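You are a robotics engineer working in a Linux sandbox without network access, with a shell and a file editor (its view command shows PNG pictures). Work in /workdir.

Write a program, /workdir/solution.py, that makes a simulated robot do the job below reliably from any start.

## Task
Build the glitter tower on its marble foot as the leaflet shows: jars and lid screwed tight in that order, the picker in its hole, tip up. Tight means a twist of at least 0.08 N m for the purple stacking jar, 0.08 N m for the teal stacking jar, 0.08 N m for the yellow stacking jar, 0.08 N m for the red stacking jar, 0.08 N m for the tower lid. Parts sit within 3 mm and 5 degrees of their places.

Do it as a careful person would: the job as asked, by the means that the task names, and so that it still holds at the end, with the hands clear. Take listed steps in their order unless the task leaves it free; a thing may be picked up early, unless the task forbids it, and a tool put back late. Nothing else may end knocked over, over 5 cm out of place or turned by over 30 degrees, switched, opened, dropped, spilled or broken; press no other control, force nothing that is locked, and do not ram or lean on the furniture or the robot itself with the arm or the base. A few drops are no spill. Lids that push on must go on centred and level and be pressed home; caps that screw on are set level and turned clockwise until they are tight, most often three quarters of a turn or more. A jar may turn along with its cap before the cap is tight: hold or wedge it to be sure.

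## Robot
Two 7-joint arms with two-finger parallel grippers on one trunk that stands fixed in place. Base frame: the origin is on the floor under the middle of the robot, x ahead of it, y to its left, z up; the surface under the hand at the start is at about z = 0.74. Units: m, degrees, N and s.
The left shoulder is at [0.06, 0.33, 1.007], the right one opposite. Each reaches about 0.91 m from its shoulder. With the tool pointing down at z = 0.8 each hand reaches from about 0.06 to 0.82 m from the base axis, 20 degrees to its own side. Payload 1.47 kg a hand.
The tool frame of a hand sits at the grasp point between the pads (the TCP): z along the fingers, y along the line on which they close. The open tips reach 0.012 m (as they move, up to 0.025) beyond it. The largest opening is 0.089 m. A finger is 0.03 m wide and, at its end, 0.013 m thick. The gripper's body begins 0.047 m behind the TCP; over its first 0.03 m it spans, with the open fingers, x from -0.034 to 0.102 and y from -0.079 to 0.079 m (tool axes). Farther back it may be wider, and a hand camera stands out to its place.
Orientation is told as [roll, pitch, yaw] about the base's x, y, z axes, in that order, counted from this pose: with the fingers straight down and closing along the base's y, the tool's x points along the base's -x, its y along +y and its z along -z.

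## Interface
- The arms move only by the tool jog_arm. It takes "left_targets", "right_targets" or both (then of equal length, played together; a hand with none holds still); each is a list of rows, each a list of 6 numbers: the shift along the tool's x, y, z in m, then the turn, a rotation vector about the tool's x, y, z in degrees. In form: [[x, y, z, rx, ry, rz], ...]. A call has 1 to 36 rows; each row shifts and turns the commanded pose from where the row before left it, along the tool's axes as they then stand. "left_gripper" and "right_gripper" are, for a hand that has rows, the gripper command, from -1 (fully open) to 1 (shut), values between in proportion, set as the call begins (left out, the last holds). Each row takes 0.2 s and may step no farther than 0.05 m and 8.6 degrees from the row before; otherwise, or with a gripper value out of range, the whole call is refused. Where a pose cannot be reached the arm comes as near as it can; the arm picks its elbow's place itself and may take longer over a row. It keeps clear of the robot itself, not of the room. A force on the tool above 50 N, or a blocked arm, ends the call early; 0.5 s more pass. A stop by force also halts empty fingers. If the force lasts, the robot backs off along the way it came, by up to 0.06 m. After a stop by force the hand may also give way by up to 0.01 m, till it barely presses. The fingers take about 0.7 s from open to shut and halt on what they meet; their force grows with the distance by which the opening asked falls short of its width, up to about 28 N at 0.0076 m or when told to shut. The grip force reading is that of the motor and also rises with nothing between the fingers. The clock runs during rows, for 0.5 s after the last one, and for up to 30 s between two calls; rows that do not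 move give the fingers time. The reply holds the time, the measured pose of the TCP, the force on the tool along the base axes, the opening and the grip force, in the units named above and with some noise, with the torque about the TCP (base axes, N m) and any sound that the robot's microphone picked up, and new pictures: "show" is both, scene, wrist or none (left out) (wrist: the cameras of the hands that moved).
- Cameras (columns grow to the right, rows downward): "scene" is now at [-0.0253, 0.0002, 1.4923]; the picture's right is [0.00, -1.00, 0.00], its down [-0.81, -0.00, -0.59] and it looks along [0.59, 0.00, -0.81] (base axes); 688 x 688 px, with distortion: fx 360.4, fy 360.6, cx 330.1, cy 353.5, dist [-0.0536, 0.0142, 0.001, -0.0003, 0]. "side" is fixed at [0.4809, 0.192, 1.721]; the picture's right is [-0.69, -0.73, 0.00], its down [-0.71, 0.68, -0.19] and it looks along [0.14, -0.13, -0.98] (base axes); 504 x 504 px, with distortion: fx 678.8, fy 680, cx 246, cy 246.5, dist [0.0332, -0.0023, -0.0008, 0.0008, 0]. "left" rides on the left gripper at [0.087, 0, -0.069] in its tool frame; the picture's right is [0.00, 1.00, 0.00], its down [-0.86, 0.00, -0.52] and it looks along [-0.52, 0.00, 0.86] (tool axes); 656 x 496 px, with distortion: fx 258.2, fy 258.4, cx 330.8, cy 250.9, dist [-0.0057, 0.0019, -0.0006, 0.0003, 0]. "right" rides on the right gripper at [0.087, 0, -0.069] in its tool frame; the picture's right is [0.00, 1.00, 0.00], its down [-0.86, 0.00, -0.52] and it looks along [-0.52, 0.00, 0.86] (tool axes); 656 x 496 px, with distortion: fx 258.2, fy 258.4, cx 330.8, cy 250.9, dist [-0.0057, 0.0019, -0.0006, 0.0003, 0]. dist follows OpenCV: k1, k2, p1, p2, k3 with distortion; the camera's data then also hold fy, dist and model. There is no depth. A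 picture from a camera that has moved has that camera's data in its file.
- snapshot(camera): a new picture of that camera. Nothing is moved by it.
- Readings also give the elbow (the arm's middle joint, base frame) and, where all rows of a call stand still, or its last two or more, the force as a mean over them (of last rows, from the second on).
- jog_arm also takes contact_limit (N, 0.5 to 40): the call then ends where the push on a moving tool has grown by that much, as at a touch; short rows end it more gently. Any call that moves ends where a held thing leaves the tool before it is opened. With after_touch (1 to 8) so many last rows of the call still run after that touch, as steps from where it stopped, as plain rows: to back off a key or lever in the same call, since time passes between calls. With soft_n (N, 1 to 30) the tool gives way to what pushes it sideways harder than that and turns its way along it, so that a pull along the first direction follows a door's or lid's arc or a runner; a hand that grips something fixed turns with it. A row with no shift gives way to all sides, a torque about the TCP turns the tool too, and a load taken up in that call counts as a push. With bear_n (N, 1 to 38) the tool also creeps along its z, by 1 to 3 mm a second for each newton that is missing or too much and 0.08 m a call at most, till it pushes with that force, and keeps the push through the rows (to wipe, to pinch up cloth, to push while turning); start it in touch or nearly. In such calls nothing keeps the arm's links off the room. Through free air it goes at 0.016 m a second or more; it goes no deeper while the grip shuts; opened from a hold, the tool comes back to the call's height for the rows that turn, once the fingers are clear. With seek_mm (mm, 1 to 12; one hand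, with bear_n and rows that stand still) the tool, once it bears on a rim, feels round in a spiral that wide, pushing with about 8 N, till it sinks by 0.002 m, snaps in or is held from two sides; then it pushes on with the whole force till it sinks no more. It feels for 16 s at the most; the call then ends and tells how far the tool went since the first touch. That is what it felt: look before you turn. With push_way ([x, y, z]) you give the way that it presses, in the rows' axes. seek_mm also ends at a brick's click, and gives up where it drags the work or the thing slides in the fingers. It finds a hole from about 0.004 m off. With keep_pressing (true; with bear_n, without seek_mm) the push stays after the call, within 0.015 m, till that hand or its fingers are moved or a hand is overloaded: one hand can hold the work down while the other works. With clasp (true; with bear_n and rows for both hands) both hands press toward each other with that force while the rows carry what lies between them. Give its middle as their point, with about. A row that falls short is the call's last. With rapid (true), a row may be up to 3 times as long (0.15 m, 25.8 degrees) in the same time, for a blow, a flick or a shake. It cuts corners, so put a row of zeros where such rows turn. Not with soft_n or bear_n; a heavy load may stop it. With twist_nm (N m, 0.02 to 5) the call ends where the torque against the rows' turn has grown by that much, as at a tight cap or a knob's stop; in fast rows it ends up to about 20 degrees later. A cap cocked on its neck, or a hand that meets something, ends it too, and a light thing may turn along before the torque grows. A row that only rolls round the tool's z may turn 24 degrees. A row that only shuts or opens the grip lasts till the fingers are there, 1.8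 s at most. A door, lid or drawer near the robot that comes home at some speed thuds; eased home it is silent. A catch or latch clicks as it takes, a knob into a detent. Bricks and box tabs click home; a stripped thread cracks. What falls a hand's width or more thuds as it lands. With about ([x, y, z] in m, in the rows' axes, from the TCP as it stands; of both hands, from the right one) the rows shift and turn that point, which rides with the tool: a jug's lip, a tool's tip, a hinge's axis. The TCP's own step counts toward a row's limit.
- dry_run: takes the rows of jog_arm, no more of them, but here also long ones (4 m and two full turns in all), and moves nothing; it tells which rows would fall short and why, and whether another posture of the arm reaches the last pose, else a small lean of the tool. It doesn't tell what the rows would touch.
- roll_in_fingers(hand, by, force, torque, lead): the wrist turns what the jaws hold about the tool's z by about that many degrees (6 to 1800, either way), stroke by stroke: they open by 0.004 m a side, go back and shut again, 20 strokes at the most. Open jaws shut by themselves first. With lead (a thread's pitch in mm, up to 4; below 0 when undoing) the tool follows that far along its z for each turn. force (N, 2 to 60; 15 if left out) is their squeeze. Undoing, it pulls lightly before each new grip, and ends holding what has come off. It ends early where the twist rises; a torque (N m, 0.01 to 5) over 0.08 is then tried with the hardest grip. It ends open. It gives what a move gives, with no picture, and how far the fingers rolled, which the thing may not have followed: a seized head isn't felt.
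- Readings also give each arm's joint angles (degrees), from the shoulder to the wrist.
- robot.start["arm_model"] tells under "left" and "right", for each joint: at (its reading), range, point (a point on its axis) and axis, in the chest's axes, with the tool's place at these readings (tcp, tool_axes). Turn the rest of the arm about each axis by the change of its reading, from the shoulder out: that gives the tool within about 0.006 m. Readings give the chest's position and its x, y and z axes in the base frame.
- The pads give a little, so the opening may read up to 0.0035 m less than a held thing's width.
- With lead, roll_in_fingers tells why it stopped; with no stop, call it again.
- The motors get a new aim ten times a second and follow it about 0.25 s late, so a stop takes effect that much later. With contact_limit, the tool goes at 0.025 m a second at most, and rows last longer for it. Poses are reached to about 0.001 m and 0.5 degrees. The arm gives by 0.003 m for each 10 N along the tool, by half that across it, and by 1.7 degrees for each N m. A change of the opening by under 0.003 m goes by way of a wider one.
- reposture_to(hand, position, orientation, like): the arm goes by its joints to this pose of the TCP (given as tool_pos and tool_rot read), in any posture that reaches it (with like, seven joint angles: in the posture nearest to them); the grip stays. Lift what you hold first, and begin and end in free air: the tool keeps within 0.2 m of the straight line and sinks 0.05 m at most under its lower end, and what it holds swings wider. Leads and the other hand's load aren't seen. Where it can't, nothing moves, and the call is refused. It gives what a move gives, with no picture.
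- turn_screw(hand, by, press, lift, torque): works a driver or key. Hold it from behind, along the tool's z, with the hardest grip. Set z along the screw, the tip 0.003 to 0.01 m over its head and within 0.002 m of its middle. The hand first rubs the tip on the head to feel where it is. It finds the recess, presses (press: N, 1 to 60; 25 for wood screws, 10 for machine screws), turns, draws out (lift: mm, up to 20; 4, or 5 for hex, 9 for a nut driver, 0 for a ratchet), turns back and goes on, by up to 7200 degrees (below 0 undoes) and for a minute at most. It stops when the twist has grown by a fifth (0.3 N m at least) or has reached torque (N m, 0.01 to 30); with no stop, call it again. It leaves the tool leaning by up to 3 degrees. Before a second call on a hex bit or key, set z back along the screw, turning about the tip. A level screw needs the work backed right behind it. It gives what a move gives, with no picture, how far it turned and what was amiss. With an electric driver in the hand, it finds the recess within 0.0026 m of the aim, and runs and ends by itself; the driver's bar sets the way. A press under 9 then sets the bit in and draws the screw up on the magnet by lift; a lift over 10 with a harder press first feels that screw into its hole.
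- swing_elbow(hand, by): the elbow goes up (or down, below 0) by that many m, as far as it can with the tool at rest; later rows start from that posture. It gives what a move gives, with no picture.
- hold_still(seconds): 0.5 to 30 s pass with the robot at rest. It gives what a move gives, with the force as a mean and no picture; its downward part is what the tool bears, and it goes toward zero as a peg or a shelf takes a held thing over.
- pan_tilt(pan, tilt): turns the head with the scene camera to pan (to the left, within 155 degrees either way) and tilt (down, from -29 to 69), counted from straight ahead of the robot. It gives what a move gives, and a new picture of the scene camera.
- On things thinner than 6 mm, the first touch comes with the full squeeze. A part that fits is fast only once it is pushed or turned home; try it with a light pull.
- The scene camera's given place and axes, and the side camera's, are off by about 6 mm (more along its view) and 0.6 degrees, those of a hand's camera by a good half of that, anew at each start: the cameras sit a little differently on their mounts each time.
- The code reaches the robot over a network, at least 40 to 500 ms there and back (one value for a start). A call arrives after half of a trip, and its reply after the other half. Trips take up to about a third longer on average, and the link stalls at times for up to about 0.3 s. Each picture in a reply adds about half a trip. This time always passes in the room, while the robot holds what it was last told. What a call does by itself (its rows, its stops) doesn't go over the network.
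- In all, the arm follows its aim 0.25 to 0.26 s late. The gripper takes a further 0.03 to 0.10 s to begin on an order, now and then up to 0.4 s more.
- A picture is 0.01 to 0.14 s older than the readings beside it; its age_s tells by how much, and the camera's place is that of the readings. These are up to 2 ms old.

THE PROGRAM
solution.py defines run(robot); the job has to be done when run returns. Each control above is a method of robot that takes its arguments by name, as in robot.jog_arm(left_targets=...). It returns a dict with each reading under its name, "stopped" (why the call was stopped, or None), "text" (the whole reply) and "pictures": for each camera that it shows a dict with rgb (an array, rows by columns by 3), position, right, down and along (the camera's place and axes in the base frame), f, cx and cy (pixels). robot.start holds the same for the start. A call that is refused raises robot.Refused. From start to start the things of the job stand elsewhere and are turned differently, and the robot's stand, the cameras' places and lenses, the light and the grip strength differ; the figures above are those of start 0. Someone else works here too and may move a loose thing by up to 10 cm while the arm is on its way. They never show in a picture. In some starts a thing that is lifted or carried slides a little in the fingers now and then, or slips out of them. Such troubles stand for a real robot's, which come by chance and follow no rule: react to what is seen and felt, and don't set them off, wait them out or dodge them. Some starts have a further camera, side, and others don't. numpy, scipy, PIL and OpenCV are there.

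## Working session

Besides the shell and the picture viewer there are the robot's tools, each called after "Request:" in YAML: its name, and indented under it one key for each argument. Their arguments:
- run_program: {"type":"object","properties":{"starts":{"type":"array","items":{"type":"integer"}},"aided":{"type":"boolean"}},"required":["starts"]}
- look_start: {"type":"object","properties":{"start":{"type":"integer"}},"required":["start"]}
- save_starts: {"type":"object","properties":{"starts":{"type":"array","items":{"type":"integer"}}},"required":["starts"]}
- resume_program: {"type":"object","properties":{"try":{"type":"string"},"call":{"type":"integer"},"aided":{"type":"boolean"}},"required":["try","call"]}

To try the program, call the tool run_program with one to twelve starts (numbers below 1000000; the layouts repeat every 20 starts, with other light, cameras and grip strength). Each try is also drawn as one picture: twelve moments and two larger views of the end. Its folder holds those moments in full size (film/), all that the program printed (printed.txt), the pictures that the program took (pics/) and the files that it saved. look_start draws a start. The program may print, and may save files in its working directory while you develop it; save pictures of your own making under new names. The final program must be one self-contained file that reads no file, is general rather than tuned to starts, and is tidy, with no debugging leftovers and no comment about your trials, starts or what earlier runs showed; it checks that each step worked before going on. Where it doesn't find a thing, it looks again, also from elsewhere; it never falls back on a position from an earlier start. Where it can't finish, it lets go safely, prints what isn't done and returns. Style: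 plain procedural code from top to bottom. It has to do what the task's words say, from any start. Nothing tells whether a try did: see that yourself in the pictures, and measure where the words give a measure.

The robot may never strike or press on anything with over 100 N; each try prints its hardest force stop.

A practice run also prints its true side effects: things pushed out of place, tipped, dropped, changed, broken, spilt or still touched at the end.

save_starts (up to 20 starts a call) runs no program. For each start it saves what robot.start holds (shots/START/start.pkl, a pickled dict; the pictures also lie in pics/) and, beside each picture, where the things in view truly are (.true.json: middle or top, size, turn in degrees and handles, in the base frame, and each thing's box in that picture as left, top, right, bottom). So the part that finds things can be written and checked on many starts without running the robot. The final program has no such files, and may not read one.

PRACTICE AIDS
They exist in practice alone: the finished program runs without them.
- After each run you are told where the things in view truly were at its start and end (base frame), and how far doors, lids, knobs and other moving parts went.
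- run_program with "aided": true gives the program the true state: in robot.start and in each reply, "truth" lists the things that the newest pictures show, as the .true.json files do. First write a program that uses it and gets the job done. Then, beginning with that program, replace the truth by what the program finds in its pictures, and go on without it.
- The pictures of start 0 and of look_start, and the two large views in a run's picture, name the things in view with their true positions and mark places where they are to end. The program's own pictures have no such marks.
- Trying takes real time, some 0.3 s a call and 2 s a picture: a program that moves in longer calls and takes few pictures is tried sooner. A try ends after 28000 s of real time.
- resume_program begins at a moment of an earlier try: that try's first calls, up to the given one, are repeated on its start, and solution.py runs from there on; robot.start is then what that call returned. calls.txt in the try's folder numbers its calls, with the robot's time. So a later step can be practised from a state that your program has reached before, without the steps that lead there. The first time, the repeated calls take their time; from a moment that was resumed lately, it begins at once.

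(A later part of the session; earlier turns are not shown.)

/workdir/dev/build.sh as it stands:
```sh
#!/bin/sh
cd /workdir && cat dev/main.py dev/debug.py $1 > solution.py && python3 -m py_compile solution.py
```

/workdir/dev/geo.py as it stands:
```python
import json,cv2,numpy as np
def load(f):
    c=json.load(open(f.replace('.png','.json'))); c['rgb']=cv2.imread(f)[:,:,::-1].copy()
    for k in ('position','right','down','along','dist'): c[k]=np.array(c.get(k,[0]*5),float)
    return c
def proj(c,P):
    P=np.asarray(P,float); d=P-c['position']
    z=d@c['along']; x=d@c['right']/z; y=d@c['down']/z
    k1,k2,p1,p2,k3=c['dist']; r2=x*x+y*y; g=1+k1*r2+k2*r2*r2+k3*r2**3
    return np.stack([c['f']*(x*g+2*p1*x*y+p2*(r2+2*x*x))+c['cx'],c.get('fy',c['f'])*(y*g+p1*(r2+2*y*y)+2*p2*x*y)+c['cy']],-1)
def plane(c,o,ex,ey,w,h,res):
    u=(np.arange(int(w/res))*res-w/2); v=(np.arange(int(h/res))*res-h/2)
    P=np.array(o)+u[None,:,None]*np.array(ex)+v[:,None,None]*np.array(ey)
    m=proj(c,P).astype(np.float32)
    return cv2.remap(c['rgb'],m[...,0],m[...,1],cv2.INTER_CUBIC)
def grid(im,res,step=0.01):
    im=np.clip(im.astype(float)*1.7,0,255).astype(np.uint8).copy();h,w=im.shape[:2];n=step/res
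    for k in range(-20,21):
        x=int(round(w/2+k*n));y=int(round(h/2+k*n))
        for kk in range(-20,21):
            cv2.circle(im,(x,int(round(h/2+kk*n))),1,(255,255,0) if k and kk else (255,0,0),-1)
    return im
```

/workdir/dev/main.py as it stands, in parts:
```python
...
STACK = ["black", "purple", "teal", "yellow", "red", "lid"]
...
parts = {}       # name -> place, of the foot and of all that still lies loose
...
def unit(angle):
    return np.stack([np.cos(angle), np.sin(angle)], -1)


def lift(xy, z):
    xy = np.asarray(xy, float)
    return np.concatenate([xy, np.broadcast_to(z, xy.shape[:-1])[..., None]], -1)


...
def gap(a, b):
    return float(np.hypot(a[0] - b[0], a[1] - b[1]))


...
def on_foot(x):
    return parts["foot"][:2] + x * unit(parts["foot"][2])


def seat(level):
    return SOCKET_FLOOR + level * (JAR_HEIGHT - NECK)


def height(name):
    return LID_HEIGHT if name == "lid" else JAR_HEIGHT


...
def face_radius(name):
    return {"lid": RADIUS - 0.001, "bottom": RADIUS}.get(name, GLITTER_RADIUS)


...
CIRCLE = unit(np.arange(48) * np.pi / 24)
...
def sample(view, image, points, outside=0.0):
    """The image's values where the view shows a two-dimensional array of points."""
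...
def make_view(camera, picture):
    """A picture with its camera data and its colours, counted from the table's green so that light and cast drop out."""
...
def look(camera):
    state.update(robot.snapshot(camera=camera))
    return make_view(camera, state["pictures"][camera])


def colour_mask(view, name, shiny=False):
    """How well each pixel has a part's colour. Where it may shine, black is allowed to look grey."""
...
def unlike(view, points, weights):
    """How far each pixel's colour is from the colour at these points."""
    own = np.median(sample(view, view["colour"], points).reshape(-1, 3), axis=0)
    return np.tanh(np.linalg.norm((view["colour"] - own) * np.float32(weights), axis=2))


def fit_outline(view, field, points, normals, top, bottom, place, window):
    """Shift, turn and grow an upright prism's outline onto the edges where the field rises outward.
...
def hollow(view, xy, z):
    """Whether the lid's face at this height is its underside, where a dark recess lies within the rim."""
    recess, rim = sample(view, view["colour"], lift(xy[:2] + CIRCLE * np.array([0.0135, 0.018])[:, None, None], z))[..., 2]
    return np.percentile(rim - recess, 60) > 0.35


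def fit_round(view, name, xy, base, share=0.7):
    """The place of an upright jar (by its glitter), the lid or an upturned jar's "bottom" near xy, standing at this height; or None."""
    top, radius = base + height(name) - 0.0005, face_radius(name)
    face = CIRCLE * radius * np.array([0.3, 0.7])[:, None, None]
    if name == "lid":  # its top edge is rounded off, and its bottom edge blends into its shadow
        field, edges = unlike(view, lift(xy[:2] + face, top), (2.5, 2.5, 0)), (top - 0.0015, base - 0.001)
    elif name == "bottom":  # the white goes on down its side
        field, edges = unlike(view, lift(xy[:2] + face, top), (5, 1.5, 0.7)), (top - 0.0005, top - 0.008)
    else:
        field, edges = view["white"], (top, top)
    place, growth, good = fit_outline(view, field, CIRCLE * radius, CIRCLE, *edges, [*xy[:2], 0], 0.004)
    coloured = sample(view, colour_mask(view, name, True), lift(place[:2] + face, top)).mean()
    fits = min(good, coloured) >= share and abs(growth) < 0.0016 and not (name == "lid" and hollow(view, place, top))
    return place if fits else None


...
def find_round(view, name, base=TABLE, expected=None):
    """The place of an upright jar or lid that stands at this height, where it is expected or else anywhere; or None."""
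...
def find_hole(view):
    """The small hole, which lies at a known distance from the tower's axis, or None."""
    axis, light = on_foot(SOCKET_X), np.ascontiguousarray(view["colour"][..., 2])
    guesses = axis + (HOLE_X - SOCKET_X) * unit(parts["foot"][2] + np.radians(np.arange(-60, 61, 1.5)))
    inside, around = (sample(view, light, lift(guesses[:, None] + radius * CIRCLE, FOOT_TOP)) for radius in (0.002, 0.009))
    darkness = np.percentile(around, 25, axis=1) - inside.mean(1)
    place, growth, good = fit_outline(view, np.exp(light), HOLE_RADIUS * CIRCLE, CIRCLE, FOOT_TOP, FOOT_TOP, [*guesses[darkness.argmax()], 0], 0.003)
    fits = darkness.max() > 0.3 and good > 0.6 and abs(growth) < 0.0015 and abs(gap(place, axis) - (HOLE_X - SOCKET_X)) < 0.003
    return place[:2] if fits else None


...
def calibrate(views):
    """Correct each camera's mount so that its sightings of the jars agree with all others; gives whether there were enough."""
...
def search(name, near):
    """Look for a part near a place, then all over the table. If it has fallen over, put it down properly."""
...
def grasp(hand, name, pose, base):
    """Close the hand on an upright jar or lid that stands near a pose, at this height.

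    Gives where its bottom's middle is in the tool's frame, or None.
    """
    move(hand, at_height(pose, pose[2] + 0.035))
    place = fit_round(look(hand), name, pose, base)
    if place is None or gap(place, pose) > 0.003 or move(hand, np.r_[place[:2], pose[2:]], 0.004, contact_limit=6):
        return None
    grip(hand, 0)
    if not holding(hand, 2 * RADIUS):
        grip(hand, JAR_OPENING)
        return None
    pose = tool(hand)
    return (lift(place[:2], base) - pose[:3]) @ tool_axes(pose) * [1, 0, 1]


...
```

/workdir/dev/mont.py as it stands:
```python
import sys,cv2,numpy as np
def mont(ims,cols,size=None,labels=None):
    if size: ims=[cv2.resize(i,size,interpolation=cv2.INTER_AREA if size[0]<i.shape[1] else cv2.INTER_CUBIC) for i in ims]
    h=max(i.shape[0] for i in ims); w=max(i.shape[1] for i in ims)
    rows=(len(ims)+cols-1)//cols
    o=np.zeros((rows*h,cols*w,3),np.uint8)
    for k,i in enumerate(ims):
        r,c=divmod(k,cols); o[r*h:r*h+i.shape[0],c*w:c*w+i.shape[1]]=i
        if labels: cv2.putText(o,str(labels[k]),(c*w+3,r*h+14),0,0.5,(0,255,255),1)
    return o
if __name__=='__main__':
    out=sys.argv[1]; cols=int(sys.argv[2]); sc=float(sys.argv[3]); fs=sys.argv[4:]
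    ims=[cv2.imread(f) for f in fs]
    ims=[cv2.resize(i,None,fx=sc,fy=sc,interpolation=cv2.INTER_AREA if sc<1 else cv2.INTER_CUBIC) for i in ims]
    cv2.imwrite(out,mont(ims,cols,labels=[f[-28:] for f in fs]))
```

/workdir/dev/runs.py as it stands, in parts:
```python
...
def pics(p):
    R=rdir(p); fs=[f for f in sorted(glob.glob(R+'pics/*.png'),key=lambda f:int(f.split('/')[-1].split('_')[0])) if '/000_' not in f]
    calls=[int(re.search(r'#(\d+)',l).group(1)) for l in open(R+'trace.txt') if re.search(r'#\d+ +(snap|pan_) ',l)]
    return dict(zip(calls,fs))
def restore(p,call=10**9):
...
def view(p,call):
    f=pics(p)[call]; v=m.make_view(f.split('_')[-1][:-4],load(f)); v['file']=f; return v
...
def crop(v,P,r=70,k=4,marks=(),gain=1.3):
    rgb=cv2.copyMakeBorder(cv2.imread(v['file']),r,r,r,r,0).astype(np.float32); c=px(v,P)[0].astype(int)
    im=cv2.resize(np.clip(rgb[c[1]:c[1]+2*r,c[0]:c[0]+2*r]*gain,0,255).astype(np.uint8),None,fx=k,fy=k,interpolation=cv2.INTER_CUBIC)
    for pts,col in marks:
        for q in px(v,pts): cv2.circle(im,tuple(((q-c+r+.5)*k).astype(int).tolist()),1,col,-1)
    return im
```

```bash
cd /workdir; awk '/> insert_picker/,/< stand_picker/' runs/037_start2012/trace.txt | cut -c1-250 | head -40; echo; grep -n "left the tool\|leaves\|thud\|SLIP\|slip" runs/037_start2016/trace.txt | cut -c1-420; grep -n "> search\|< search" runs/037_start201[278]/trace.txt | cut -c1-200
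```

```text
 568.2 #327   > insert_picker
 568.2 #328     jog_ l n9 [0.4997,0.0238,1.0305] r[0.4,-0.1,-179.6] F[0.7,0.8,-1.1] T[0.01,0.01,0.01] w0.0088 g27.4 q[46,11,-13,93,3,76,33] 
 570.6 #328     > park right
 570.6 #328     < park None
 570.6 #329     jog_ l n6 [0.4997,0.0239,1.0301] r[-0.4,-0.1,-69.9] F[-0.3,0.0,0.1] T[0.0,-0.01,0.03] w0.0088 g28.0 q[52,12,-20,92,4,76,142] 
 572.4 #330     jog_ l n10 [0.621,0.2813,1.0283] r[-0.1,0.1,-40.2] F[-0.2,0.8,1.2] T[0.01,0.0,0.0] w0.0088 g28.2 q[33,20,-35,85,12,79,137] 
 575.1 #331     jog_ l n6 [0.6217,0.2811,0.8724] r[-0.1,0.1,-40.2] F[0.2,0.2,0.1] T[-0.01,-0.03,0.0] w0.0088 g28.4 q[32,27,-32,102,17,56,134] 
 576.9 #332     snap  {'camera': 'left'}
 576.9 #332     = find_hole {..} -> None
 576.9 #333     jog_ l n1 [0.6272,0.2861,0.8721] r[-0.1,0.1,-40.3] F[0.4,0.5,-1.0] T[0.02,0.0,0.02] w0.0088 g28.1 q[32,28,-32,100,17,57,133] 
 578.1 #334     snap  {'camera': 'left'}
 578.1 #334     = find_hole {..} -> None
 578.1 #335     jog_ l n1 [0.6165,0.2741,0.8726] r[-0.1,0.0,-39.8] F[0.3,0.0,0.3] T[0.03,0.04,0.0] w0.0088 g27.6 q[34,26,-32,103,16,56,135] 
 579.3 #336     snap  {'camera': 'left'}
 579.3 #336     = find_hole {..} -> None
 579.3 #337     jog_ l n1 [0.6214,0.28,0.8715] r[-0.1,0.0,-39.8] F[0.0,-0.4,-0.1] T[0.02,-0.01,0.01] w0.0088 g28.2 q[33,27,-32,102,17,56,134] 
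 580.3 #337   < insert_picker False
 580.3 #337   > insert_picker
 580.3 #338     jog_ l n27 [0.6214,0.2806,1.0302] r[0.1,-0.3,-179.9] F[-0.1,0.2,0.9] T[0.0,-0.03,0.01] w0.0088 g27.9 q[16,18,-13,84,4,79,2] 
 586.4 #338     > park right
 586.4 #338     < park None
 586.4 #339     jog_ l n7 [0.6212,0.2797,1.0296] r[0.0,-0.2,-40.1] F[-0.1,-0.6,-0.8] T[-0.03,0.02,0.0] w0.0088 g27.8 q[31,20,-32,85,11,79,138] 
 588.4 #340     jog_ l n1 [0.6211,0.2801,1.0296] r[0.0,-0.2,-40.2] F[-0.1,0.2,0.6] T[0.01,0.03,0.0] w0.0088 g28.0 q[31,19,-32,85,11,79,138] 
 589.2 #341     jog_ l n6 [0.6215,0.2807,0.8707] r[0.0,-0.2,-40.2] F[0.0,0.8,0.4] T[0.0,0.01,0.03] w0.0088 g28.3 q[30,26,-29,102,15,55,135] 
 591.0 #342     snap  {'camera': 'left'}
 591.0 #342     = find_hole {..} -> None
 591.0 #343     jog_ l n1 [0.6268,0.2865,0.8721] r[0.0,-0.2,-40.2] F[0.1,0.2,-0.2] T[0.0,0.01,0.02] w0.0088 g27.4 q[30,27,-29,101,16,56,134] 
 592.1 #344     snap  {'camera': 'left'}
 592.1 #344     = find_hole {..} -> [0.6192 0.2826]
 592.1 #345     jog_ l n1 [0.6274,0.2924,0.8721] r[0.0,-0.2,-39.7] F[0.2,0.1,0.1] T[-0.02,0.04,-0.01] w0.0088 g27.6 q[29,27,-29,101,16,56,134] 
 593.2 #346     jog_ l n26 [0.6273,0.2915,0.8481] r[0.0,-0.2,-39.8] F[0.2,-0.4,1.1] T[0.04,0.01,-0.02] w0.0088 g28.1 q[29,29,-29,102,17,53,133] {'contact_limit': 3} !! stopped in row 15 (left hand): the force on the tool changed by as much as was ask
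 596.8 #347     jog_ l n1 [0.627,0.2917,0.8514] r[0.0,-0.2,-39.8] F[0.0,0.3,-0.3] T[0.0,0.0,0.0] w0.0088 g27.7 q[29,29,-29,102,17,53,133] 
 597.6 #347     > feel_in [0.6192 0.2826 0.8511 0.0000 0.0000 320] 0.0015 0.8241 4 <function insert_picker.<locals>.<lambda> at 0x7f550e9d60c0>
 597.6 #348       jog_ l n2 [0.6195,0.2833,0.8514] r[0.1,-0.2,-39.8] F[-0.3,-0.9,-0.2] T[-0.03,-0.04,0.02] w0.0088 g27.6 q[30,27,-29,104,16,53,134] 
 598.6 #349       jog_ l n23 [0.6195,0.282,0.8312] r[0.0,-0.1,-39.8] F[0.4,0.2,-0.3] T[0.01,-0.04,0.0] w0.0088 g28.1 q[30,29,-28,105,18,50,134] {'contact_limit': 4} !! stopped in row 19 (left hand): the force on the tool changed by as much as was ask
 602.9 #349     < feel_in True
 602.9 #349   < insert_picker True
 602.9 #350   jog_ l n4 [0.6196,0.282,0.8311] r[0.0,-0.1,-39.8] F[-0.8,0.5,3.1] T[-0.02,0.04,0.02] w0.0088 g27.7 q[30,29,-28,105,18,50,134] {'bear_n': 1}
 604.3 #351   jog_ l n3 [0.619,0.282,0.8306] r[0.0,-0.1,-39.8] F[-0.2,0.7,0.5] T[0.01,0.0,-0.03] w0.0295 g0.1 q[30,29,-28,105,18,50,134] {'left_gripper': 0.33}
 605.7 #352   jog_ l n4 [0.6199,0.2824,0.9299] r[0.0,-0.2,-39.8] F[-0.4,-0.4,-0.6] T[0.01,-0.03,0.01] w0.0295 g0.0 q[31,22,-31,98,12,63,137] 

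261: 147.6 #89       jog_ l n6 [0.476,0.0459,0.82] r[0.1,0.0,-89.3] F[1.0,0.2,0.0] T[-0.09,0.02,0.0] w0.0 g22.3 q[74,24,-42,119,23,45,109]  !! stopped in row 3 (left hand): the held thing left the tool; the commanded pose is now the measured one
262: 148.6 #89     < carry stopped in row 3 (left hand): the held thing left the tool; the comman
404: 251.1 #155       jog_ l n5 [0.5693,0.0037,0.8667] r[-0.1,0.1,-87.3] F[-0.1,-0.6,-0.6] T[0.02,-0.01,0.05] w0.0279 g0.1 q[44,32,-14,90,9,58,120]  !! heard: thud
405: 254.8 #156       jog_ l n3 [0.5684,0.0052,0.8516] r[-0.4,0.4,-87.3] F[-1.2,0.2,-2.2] T[-0.02,0.0,0.03] w0.0003 g22.0 q[44,33,-14,91,9,57,120]  !! stopped in row 2 (left hand): the held thing left the tool; the commanded pose is now the measured one
runs/037_start2012/trace.txt:137:  44.8 #29   > search lid (0.5500,0.0800)
runs/037_start2012/trace.txt:194:  82.7 #45   < search None
runs/037_start2017/trace.txt:136:  42.6 #30   > search lid (0.5500,0.0800)
runs/037_start2017/trace.txt:181:  77.0 #46   < search None
runs/037_start2018/trace.txt:140:  45.0 #31   > search red (0.5500,0.0800)
runs/037_start2018/trace.txt:161:  70.6 #39   < search None
runs/037_start2018/trace.txt:281: 149.3 #85   > search foot [0.4882 0.0474 4]
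runs/037_start2018/trace.txt:302: 161.7 #95   < search None
```

```bash
cd /workdir; cat > dev/t45.py <<'E'
import sys; sys.path.insert(0,'dev')
from runs import *
R='037_start2012'; restore(R,330); ims=[]
for c in (332,334,336,342,344):
    v=view(R,c); axis=m.on_foot(m.SOCKET_X); light=np.ascontiguousarray(v['colour'][...,2])
    guesses = axis + (m.HOLE_X - m.SOCKET_X) * m.unit(m.parts["foot"][2] + np.radians(np.arange(-60, 61, 1.5)))
    inside, around = (m.sample(v, light, m.lift(guesses[:, None] + radius * m.CIRCLE, m.FOOT_TOP)) for radius in (0.002, 0.009))
    darkness = np.percentile(around, 25, axis=1) - inside.mean(1)
    place, growth, good = m.fit_outline(v, np.exp(light), m.HOLE_RADIUS * m.CIRCLE, m.CIRCLE, m.FOOT_TOP, m.FOOT_TOP, [*guesses[darkness.argmax()], 0], 0.003)
    print(c,darkness.max().round(2),darkness.argmax(),place.round(4),round(growth,4),good,m.gap(place,axis))
    ims.append(crop(v,m.lift(m.on_foot(m.HOLE_X),m.FOOT_TOP),45,4,[(m.lift(place[:2]+(m.HOLE_RADIUS+growth)*m.CIRCLE[::2],m.FOOT_TOP),(0,0,255))]))
ims.append(cv2.resize(cv2.imread(v['file']),(360,360)))
cv2.imwrite('v/a.png',np.vstack([np.hstack(ims[:3]),np.hstack(ims[3:])]))
E
python3 dev/t45.py; grep -c "find_hole.*None" runs/0[23]*/trace.txt | grep -v ":0"
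```

```text
332 0.85 39 [0.619  0.2822 0.    ] 0.0001 0.9166666666666666 0.06501273822564431
334 0.64 39 [ 0.6187  0.2828 -0.    ] 0.0001 0.8541666666666666 0.06548552518509974
336 0.69 39 [ 0.6187  0.2824 -0.    ] 0.0001 0.9166666666666666 0.06537212220864518
342 0.51 39 [ 0.6184  0.2825 -0.    ] 0.0001 0.9166666666666666 0.06566111293777681
344 0.92 39 [0.6192 0.2826 0.    ] 0.0002 0.9166666666666666 0.06494787779519165
runs/037_start2012/trace.txt:4
```

View /workdir/v/a.png

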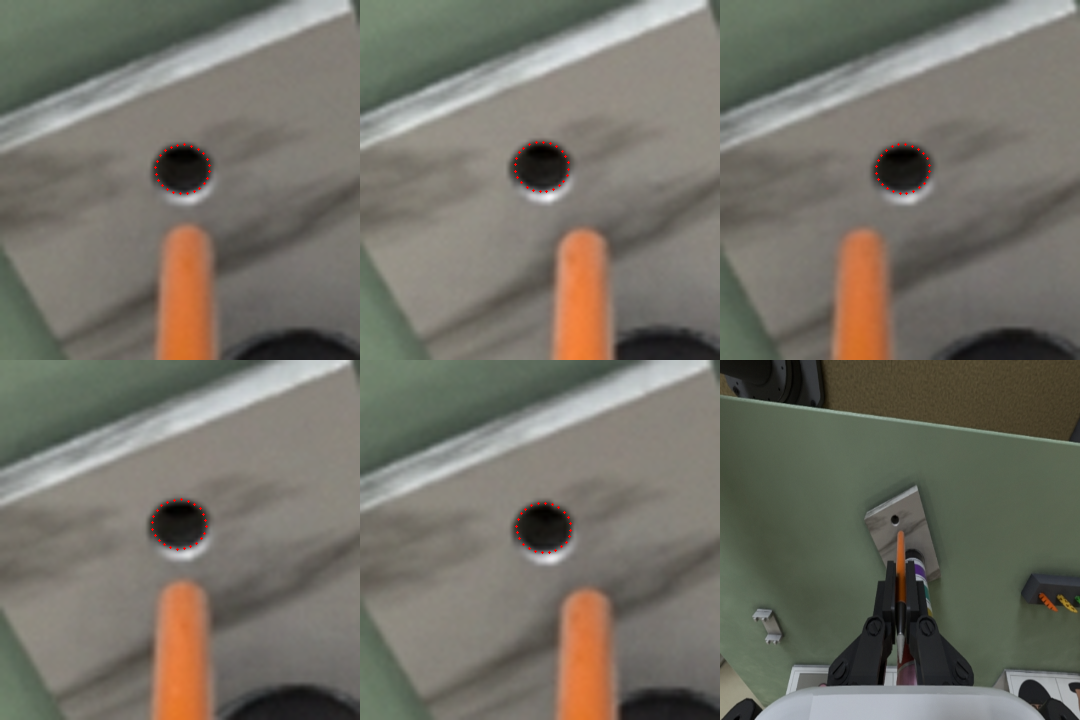

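```bash
cd /workdir; cat > dev/t46.py <<'E'
import re,glob,numpy as np,sys
from collections import Counter
C=Counter(); G=[]; ex={}
fs=[f for p in sys.argv[1:] for f in sorted(glob.glob('runs/'+p+'*/trace.txt'))]
for f in fs:
    stack=[]; axis=None
    for l in open(f):
        m=re.search(r'#(\d+) +> (\w+)',l)
        if m: stack.append(m.group(2)); continue
        m=re.search(r'#(\d+) +< (\w+) (.*)',l)
        if m:
            stack.pop()
            if m.group(2) in('take','set_on','feel_in','thread_takes','hand_over','insert_picker','take_picker','carry'):
                k=(m.group(2),'fail' if m.group(3)[:5] in('False',) or m.group(3)=='None' and m.group(2)!='carry' else 'ok'); C[k]+=1; ex.setdefault(k,[]).append(f[5:18]+'#'+m.group(1))
            continue
        m=re.search(r'#(\d+) += (fit_round|fit_foot|find_axis|find_hole|picker_stands) (.*) -> (.*)',l)
        if m:
            k=(stack[-1] if stack else '',m.group(2),'fail' if m.group(4) in('None','False') else 'ok'); C[k]+=1; ex.setdefault(k,[]).append(f[5:18]+'#'+m.group(1))
            if m.group(2)=='fit_round' and k[2]=='ok' and stack[-1]=='check_top': axis=np.array(m.group(4)[1:-1].split()[:2],float)
            if m.group(2)=='find_hole' and k[2]=='ok': G.append(1000*np.linalg.norm(np.array(m.group(4)[1:-1].split(),float)-axis))
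for k in sorted(C): print(k,C[k],ex[k][:8] if k[-1]=='fail' and C[k]<40 else '')
print(np.sort(G).round(1))
E
python3 dev/t46.py 029 031 032 033 037
```

```text
('carry', 'ok') 523 
('check_top', 'find_axis', 'fail') 1 ['032_start1015#344']
('check_top', 'find_axis', 'ok') 360 
('check_top', 'fit_round', 'fail') 3 ['032_start1015#344', '032_start1015#344', '032_start1015#344']
('check_top', 'fit_round', 'ok') 360 
('feel_in', 'fail') 1 ['032_start1007#65']
('feel_in', 'ok') 420 
('hand_over', 'ok') 60 
('insert_picker', 'fail') 1 ['037_start2012#337']
('insert_picker', 'find_hole', 'fail') 4 ['037_start2012#332', '037_start2012#334', '037_start2012#336', '037_start2012#342']
('insert_picker', 'find_hole', 'ok') 60 
('insert_picker', 'ok') 60 
('search', 'fit_foot', 'ok') 36 
('search', 'fit_round', 'fail') 133 
('search', 'fit_round', 'ok') 66 
('set_on', 'fail') 38 ['029_start42/t#264', '029_start45/t#92', '029_start46/t#85', '029_start46/t#268', '029_start50/t#127', '029_start50/t#148', '031_start53/t#172', '031_start53/t#229']
('set_on', 'find_axis', 'fail') 1 ['031_start60/t#76']
('set_on', 'find_axis', 'ok') 373 
('set_on', 'fit_foot', 'ok') 137 
('set_on', 'fit_round', 'ok') 301 
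('set_on', 'ok') 360 
('survey', 'fit_foot', 'fail') 154 
('survey', 'fit_foot', 'ok') 347 
('survey', 'fit_round', 'fail') 2700 
('survey', 'fit_round', 'ok') 1713 
('take', 'fail') 39 ['029_start40/t#122', '029_start40/t#127', '029_start42/t#92', '029_start46/t#212', '029_start46/t#216', '029_start50/t#33', '029_start50/t#37', '029_start50/t#136']
('take', 'fit_round', 'fail') 10 ['029_start46/t#212', '029_start46/t#216', '029_start50/t#136', '029_start50/t#199', '031_start57/t#253', '031_start59/t#125', '032_start1007#227', '033_start1017#187']
('take', 'fit_round', 'ok') 515 
('take', 'ok') 515 
('take_picker', 'fail') 6 ['029_start50/t#327', '031_start63/t#303', '032_start1008#352', '033_start1018#280', '033_start1024#316', '037_start2014#282']
('take_picker', 'ok') 60 
('thread_takes', 'fail') 3 ['031_start60/t#306', '032_start1008#137', '032_start1010#204']
('thread_takes', 'ok') 300 
[60.6 60.6 60.9 61.  61.1 61.1 61.2 61.2 61.3 61.7 61.8 61.9 61.9 61.9
 61.9 62.  62.1 62.1 62.3 62.3 62.3 62.4 62.4 62.4 62.4 62.6 62.6 62.7
 62.7 62.7 62.7 62.8 63.  63.  63.  63.1 63.2 63.2 63.2 63.4 63.4 63.4
 63.4 63.4 63.4 63.4 63.5 63.5 63.6 63.6 63.6 63.6 63.7 63.8 63.9 63.9
 64.  64.  64.  65. ]
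```

```bash
cd /workdir; sed -i 's/abs(gap(place, axis) - (HOLE_X - SOCKET_X)) < 0.003/abs(gap(place, axis) - (HOLE_X - SOCKET_X)) < 0.007/' dev/main.py; cat > dev/t47.py <<'E'
import sys; sys.path.insert(0,'dev')
from runs import *
ims=[]
for f in sorted(glob.glob('runs/029*/trace.txt')+glob.glob('runs/03[1237]*/trace.txt')):
    stack=[]; seen=set()
    for l in open(f):
        q=re.search(r'#(\d+) +> (\w+)',l)
        if q: stack.append(q.group(2)); continue
        if re.search(r'#(\d+) +< (\w+) ',l): stack.pop(); continue
        q=re.search(r'#(\d+) += fit_round \{..\} (\w+) \[(\S+) (\S+?)[ \]].*?(\S+)( 0.6000)? -> None',l)
        if q and stack[-1] in('take','check_top') and q.group(1) not in seen:
            seen.add(q.group(1)); R=f.split('/')[1]; c=int(q.group(1)); name=q.group(2); xy=np.array([float(q.group(3)),float(q.group(4))])
            restore(R,c); v=view(R,c); base=m.TABLE if stack[-1]=='take' else m.seat(m.STACK.index(name))
            top, radius = base + m.height(name) - 0.0005, m.face_radius(name); face = m.CIRCLE * radius * np.array([0.3, 0.7])[:, None, None]
            if name == "lid": field, edges = m.unlike(v, m.lift(xy[:2] + face, top), (2.5, 2.5, 0)), (top - 0.0015, base - 0.001)
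            else: field, edges = v["white"], (top, top)
            place, growth, good = m.fit_outline(v, field, m.CIRCLE * radius, m.CIRCLE, *edges, [*xy[:2], 0], 0.004)
            col = m.sample(v, m.colour_mask(v, name, True), m.lift(place[:2] + face, top)).mean()
            print(R,c,stack[-1],name,'good %.2f col %.2f growth %.1f shift %.1f'%(good,col,growth*1000,1000*m.gap(place,xy)),name=='lid' and m.hollow(v,place,top))
            ims.append(crop(v,m.lift(xy,top),70,2,[(m.lift(place[:2]+(radius+growth)*m.CIRCLE[::2],top),(0,0,255))]))
while len(ims)%4: ims.append(ims[0]*0)
cv2.imwrite('v/a.png',np.vstack([np.hstack(ims[i:i+4]) for i in range(0,len(ims),4)]))
E
python3 dev/t47.py
```

```text
029_start46 212 take yellow good 0.67 col 1.00 growth 0.6 shift 1.9 False
029_start46 216 take yellow good 0.71 col 1.00 growth 0.6 shift 1.1 False
029_start50 136 take teal good 0.65 col 1.00 growth 0.6 shift 0.2 False
029_start50 199 take yellow good 0.75 col 1.00 growth -0.1 shift 0.4 False
031_start57 253 take red good 0.69 col 1.00 growth -0.1 shift 0.1 False
031_start59 125 take purple good 0.69 col 1.00 growth 0.6 shift 1.7 False
032_start1007 227 take yellow good 0.65 col 1.00 growth 0.7 shift 1.3 False
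032_start1015 344 check_top lid good 0.56 col 1.00 growth 0.7 shift 0.5 False
033_start1017 187 take teal good 0.54 col 1.00 growth 0.2 shift 0.6 False
033_start1017 278 take red good 0.69 col 1.00 growth 0.6 shift 0.8 False
033_start1019 183 take yellow good 0.62 col 1.00 growth 0.0 shift 1.0 False
```

View /workdir/v/a.png

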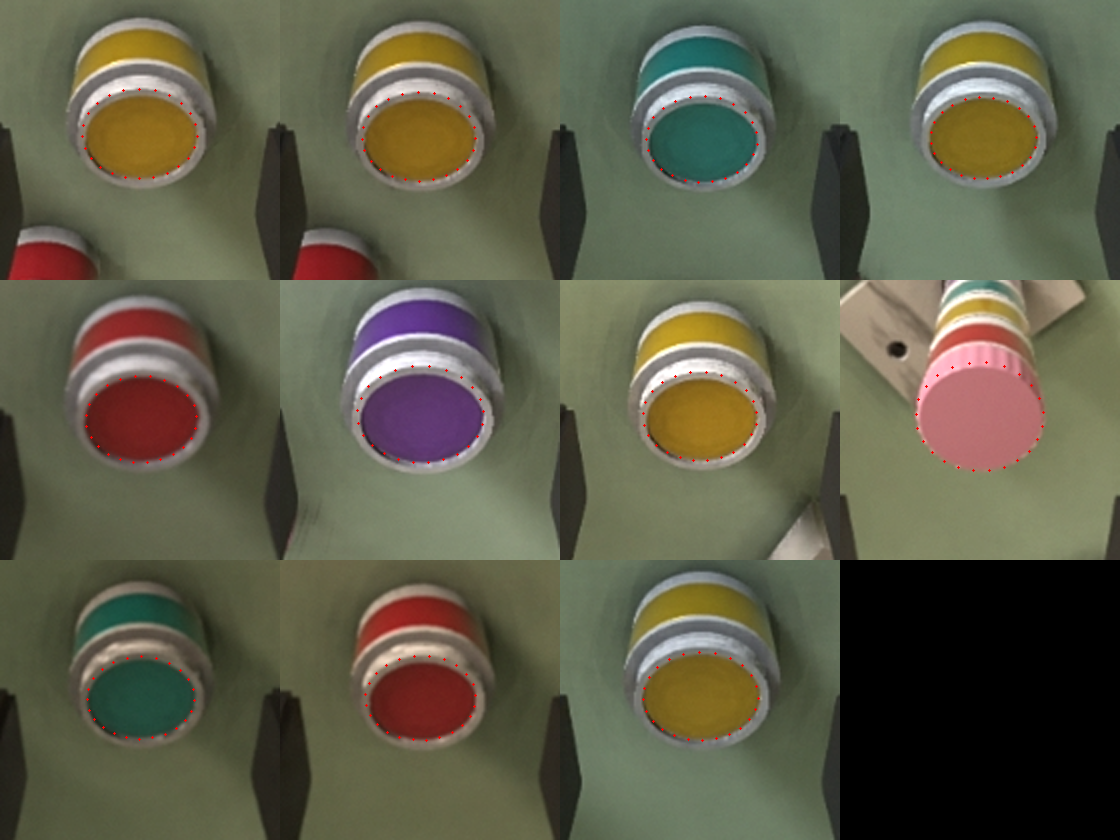

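```bash
cd /workdir; cat > dev/t48.py <<'E'
import sys; sys.path.insert(0,'dev')
from runs import *
rows=[]
def fit(v,xy,top,mode):
    f=v['white']
    if mode=='sqrt': f=np.sqrt(f)
    elif mode!='raw':
        q,k=mode
        rim=np.percentile(m.sample(v,f,m.lift(xy+m.CIRCLE*np.linspace(0.013,0.017,5)[:,None,None],top)).max(0),q)
        f=np.minimum(f,np.float32(k*rim))
    p,g,good=m.fit_outline(v,f,m.CIRCLE*0.014,m.CIRCLE,top,top,[*xy,0],0.004); return [*p[:2],g,good]
modes=['raw','sqrt',(50,1.0),(25,1.0),(25,0.85)]
for f in sorted(glob.glob('runs/029*/trace.txt')+glob.glob('runs/03[1237]*/trace.txt')):
    stack=[]; R=f.split('/')[1]; restore(R,100); P=pics(R)
    for l in open(f):
        q=re.search(r'#(\d+) +> (\w+)',l)
        if q: stack.append(q.group(2)); continue
        if re.search(r'#(\d+) +< (\w+) ',l): stack.pop(); continue
        q=re.search(r'#(\d+) += fit_round \{..\} (\w+) \[(\S+) (\S+?)[ \]]',l)
        if q and stack[-1] in('take','set_on','check_top') and q.group(2)!='lid':
            c=int(q.group(1)); name=q.group(2); xy=np.array([float(q.group(3)),float(q.group(4))])
            v=m.make_view('left',load(P[c])) if 'left' in P[c] else None
            if v is None: continue
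            top=(m.TABLE if stack[-1]=='take' else m.seat(m.STACK.index(name)))+0.0315
            away=xy-v['place'][:2]; away/=np.linalg.norm(away)
            rows.append((R,c,stack[-1],name,away,np.array([fit(v,xy,top,k) for k in modes])))
pickle.dump((modes,rows),open('/tmp/fits.pkl','wb'))
for ctx in('take','set_on','check_top'):
    A=np.array([r[5] for r in rows if r[2]==ctx]); aw=np.array([r[4] for r in rows if r[2]==ctx]); ref=np.median(A[:,1:,:2],axis=1)
    for i,k in enumerate(modes):
        d=((A[:,i,:2]-ref)*aw).sum(1)*1000
        print(ctx,len(A),k,'good pct',np.percentile(A[:,i,3],[0,1,5,50]).round(2),'growth',np.percentile(A[:,i,2]*1000,[0,1,50,99,100]).round(2),'shift',np.percentile(d,[0,1,5,50,95,99,100]).round(2))
E
python3 dev/t48.py
```

```text
take 433 raw good pct [0.54 0.67 0.75 0.96] growth [-0.37 -0.28  0.34  0.62  0.76] shift [-1.69 -1.05 -0.05  0.    0.09  0.16  0.61]
take 433 sqrt good pct [0.65 0.69 0.75 0.94] growth [-0.48 -0.4   0.26  0.48  0.52] shift [-0.26 -0.13 -0.05  0.    0.07  0.17  0.35]
take 433 (50, 1.0) good pct [0.67 0.71 0.75 0.96] growth [-0.46 -0.31  0.32  0.51  0.57] shift [-0.16 -0.07 -0.02  0.    0.04  0.15  0.57]
take 433 (25, 1.0) good pct [0.67 0.73 0.75 0.96] growth [-0.5  -0.35  0.29  0.49  0.56] shift [-0.19 -0.06 -0.02  0.    0.03  0.09  0.31]
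take 433 (25, 0.85) good pct [0.62 0.67 0.75 0.92] growth [-0.6  -0.49  0.18  0.43  0.5 ] shift [-0.52 -0.37 -0.11 -0.    0.04  0.12  0.17]
set_on 301 raw good pct [0.62 0.77 0.83 0.94] growth [-0.11 -0.07  0.22  0.5   0.54] shift [-0.17 -0.09 -0.05  0.    0.06  0.12  0.14]
set_on 301 sqrt good pct [0.77 0.79 0.81 0.94] growth [-0.29 -0.24  0.12  0.44  0.49] shift [-0.08 -0.06 -0.05 -0.    0.04  0.07  0.11]
set_on 301 (50, 1.0) good pct [0.75 0.79 0.81 0.94] growth [-0.13 -0.08  0.2   0.5   0.53] shift [-0.08 -0.06 -0.03 -0.    0.03  0.04  0.06]
set_on 301 (25, 1.0) good pct [0.75 0.77 0.81 0.94] growth [-0.15 -0.1   0.18  0.49  0.53] shift [-0.03 -0.02 -0.02  0.    0.03  0.05  0.07]
set_on 301 (25, 0.85) good pct [0.75 0.75 0.79 0.94] growth [-0.33 -0.27  0.04  0.38  0.42] shift [-0.17 -0.08 -0.06 -0.    0.04  0.07  0.09]
check_top 300 raw good pct [0.83 0.83 0.88 0.98] growth [-0.07  0.    0.28  0.49  0.53] shift [-0.08 -0.04 -0.02  0.01  0.04  0.05  0.05]
check_top 300 sqrt good pct [0.79 0.83 0.85 0.96] growth [-0.19 -0.15  0.18  0.46  0.5 ] shift [-0.06 -0.05 -0.03  0.01  0.06  0.08  0.16]
check_top 300 (50, 1.0) good pct [0.81 0.83 0.85 0.98] growth [-0.08 -0.01  0.26  0.49  0.52] shift [-0.04 -0.03 -0.01  0.    0.02  0.03  0.06]
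check_top 300 (25, 1.0) good pct [0.81 0.83 0.85 0.96] growth [-0.09 -0.02  0.25  0.48  0.51] shift [-0.05 -0.03 -0.02 -0.    0.02  0.04  0.06]
check_top 300 (25, 0.85) good pct [0.81 0.83 0.88 0.96] growth [-0.23 -0.22  0.12  0.4   0.43] shift [-0.14 -0.1  -0.08 -0.01  0.03  0.05  0.07]
```

```bash
cd /workdir; cat > dev/t49.py <<'E'
import sys; sys.path.insert(0,'dev')
from runs import *
L=pickle.load(open('dev/layouts.pkl','rb')); out={}
_mv=m.make_view
for f in sorted(glob.glob('runs/03[1237]*/trace.txt'))[int(sys.argv[1])::2]:
    R=f.split('/')[1]; P=pics(R); T=L[int(R.split('start')[1])%20]
    for mode in ('raw','sqrt'):
        for n in ('parts','built','aims','mounts','table_rgb','maps'): getattr(m,n).clear()
        V=[view(R,c) for c in sorted(P)[:9]]
        if mode=='sqrt':
            for v in V: v['white']=np.sqrt(v['white'])
        m.calibrate(V); n=0; sp=[]; er=[]; false=0
        for name in m.STACK[:-1]:
            t=np.array(T[name+' stacking jar']['centre'][:2]); ps=[(v['camera'],m.find_round(v,name)) for v in V]; ps=[(c,p[:2]) for c,p in ps if p is not None]
            ok=[(c,p) for c,p in ps if m.gap(p,t)<0.11]; false+=len(ps)-len(ok); n+=len(ok)
            h=np.array([p for c,p in ok if c=='left' and m.gap(p,t)<0.006])
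            if len(h): er+=list(np.linalg.norm(h-t,axis=1))
        out.setdefault(mode,[]).append((n,false,1000*np.sqrt(np.mean(np.square(er)))))
for k,a in out.items():
    a=np.array(a); print(k,'found mean',a[:,0].mean().round(1),'min',a[:,0].min(),'false',a[:,1].sum(),'rms',a[:,2].mean().round(2),'max',a[:,2].max().round(2))
E
(python3 dev/t49.py 0 > /tmp/o0 &  python3 dev/t49.py 1 > /tmp/o1; wait); cat /tmp/o0 /tmp/o1
```

```text
raw found mean 24.9 min 10.0 false 0.0 rms 0.9 max 1.86
sqrt found mean 24.5 min 10.0 false 0.0 rms 0.9 max 1.84
raw found mean 25.0 min 17.0 false 0.0 rms 0.87 max 1.23
sqrt found mean 23.9 min 16.0 false 0.0 rms 0.86 max 1.24
```

```bash
cd /workdir; cp dev/main.py /tmp/main_before.py; python3 - <<'E'
s=open('dev/main.py').read()
a='''    else:
        field, edges = view["white"], (top, top)
'''
b='''    else:  # the lit wall of the neck must not outshine the rim
        rim = sample(view, view["white"], lift(xy[:2] + CIRCLE * np.linspace(0.011, 0.019, 9)[:, None, None], top)).max(0)
        field, edges = np.minimum(view["white"], np.median(rim)), (top, top)
'''
assert a in s; s=s.replace(a,b)
a='place = fit_round(look(hand), name, pose, base)'; assert a in s; s=s.replace(a,'place = fit_round(look(hand), name, pose, base, 0.6)')
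open('dev/main.py','w').write(s)
t=open('dev/t49.py').read().replace("('raw','sqrt')","('raw',)"); open('dev/t49.py','w').write(t)
t=open('dev/t48.py').read().replace("np.linspace(0.013,0.017,5)","np.linspace(0.011,0.019,9)").replace("modes=['raw','sqrt',(50,1.0),(25,1.0),(25,0.85)]","modes=['raw','sqrt',(50,1.0),(25,1.0)]"); open('dev/t48.py','w').write(t)
E
(python3 dev/t49.py 0 > /tmp/o0;  python3 dev/t49.py 1 > /tmp/o1) & python3 dev/t48.py; wait; cat /tmp/o0 /tmp/o1
```

```text
take 433 raw good pct [0.54 0.67 0.75 0.96] growth [-0.37 -0.28  0.34  0.62  0.76] shift [-1.69 -1.09 -0.05 -0.    0.06  0.13  0.6 ]
take 433 sqrt good pct [0.65 0.69 0.75 0.94] growth [-0.48 -0.4   0.26  0.48  0.52] shift [-0.36 -0.19 -0.06  0.    0.07  0.16  0.36]
take 433 (50, 1.0) good pct [0.67 0.71 0.75 0.96] growth [-0.46 -0.31  0.32  0.51  0.57] shift [-0.17 -0.05 -0.01  0.    0.01  0.1   0.56]
take 433 (25, 1.0) good pct [0.67 0.73 0.75 0.96] growth [-0.5  -0.35  0.29  0.5   0.56] shift [-0.28 -0.06 -0.03  0.    0.01  0.06  0.14]
set_on 301 raw good pct [0.62 0.77 0.83 0.94] growth [-0.11 -0.07  0.22  0.5   0.54] shift [-0.17 -0.08 -0.04  0.    0.05  0.12  0.13]
set_on 301 sqrt good pct [0.77 0.79 0.81 0.94] growth [-0.29 -0.24  0.12  0.44  0.49] shift [-0.09 -0.07 -0.05 -0.    0.04  0.06  0.12]
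set_on 301 (50, 1.0) good pct [0.77 0.79 0.81 0.94] growth [-0.13 -0.08  0.2   0.5   0.53] shift [-0.07 -0.04 -0.02  0.    0.01  0.04  0.04]
set_on 301 (25, 1.0) good pct [0.75 0.77 0.81 0.94] growth [-0.15 -0.09  0.18  0.49  0.53] shift [-0.05 -0.03 -0.02  0.    0.03  0.05  0.09]
check_top 300 raw good pct [0.83 0.83 0.88 0.98] growth [-0.07  0.    0.28  0.49  0.53] shift [-0.07 -0.03 -0.02  0.01  0.03  0.04  0.05]
check_top 300 sqrt good pct [0.79 0.83 0.85 0.96] growth [-0.19 -0.15  0.18  0.46  0.5 ] shift [-0.09 -0.08 -0.04  0.01  0.06  0.09  0.16]
check_top 300 (50, 1.0) good pct [0.81 0.83 0.85 0.97] growth [-0.08 -0.01  0.26  0.49  0.52] shift [-0.02 -0.02 -0.01  0.    0.01  0.02  0.04]
check_top 300 (25, 1.0) good pct [0.81 0.83 0.85 0.96] growth [-0.09 -0.02  0.25  0.48  0.51] shift [-0.04 -0.04 -0.02 -0.    0.01  0.02  0.03]
raw found mean 24.6 min 10.0 false 0.0 rms 0.89 max 1.84
raw found mean 24.4 min 16.0 false 0.0 rms 0.83 max 1.21
```

```bash
cd /workdir; sh dev/build.sh && cp dev/main.py dev/main_v8.py && echo ok
```

```text
ok
```

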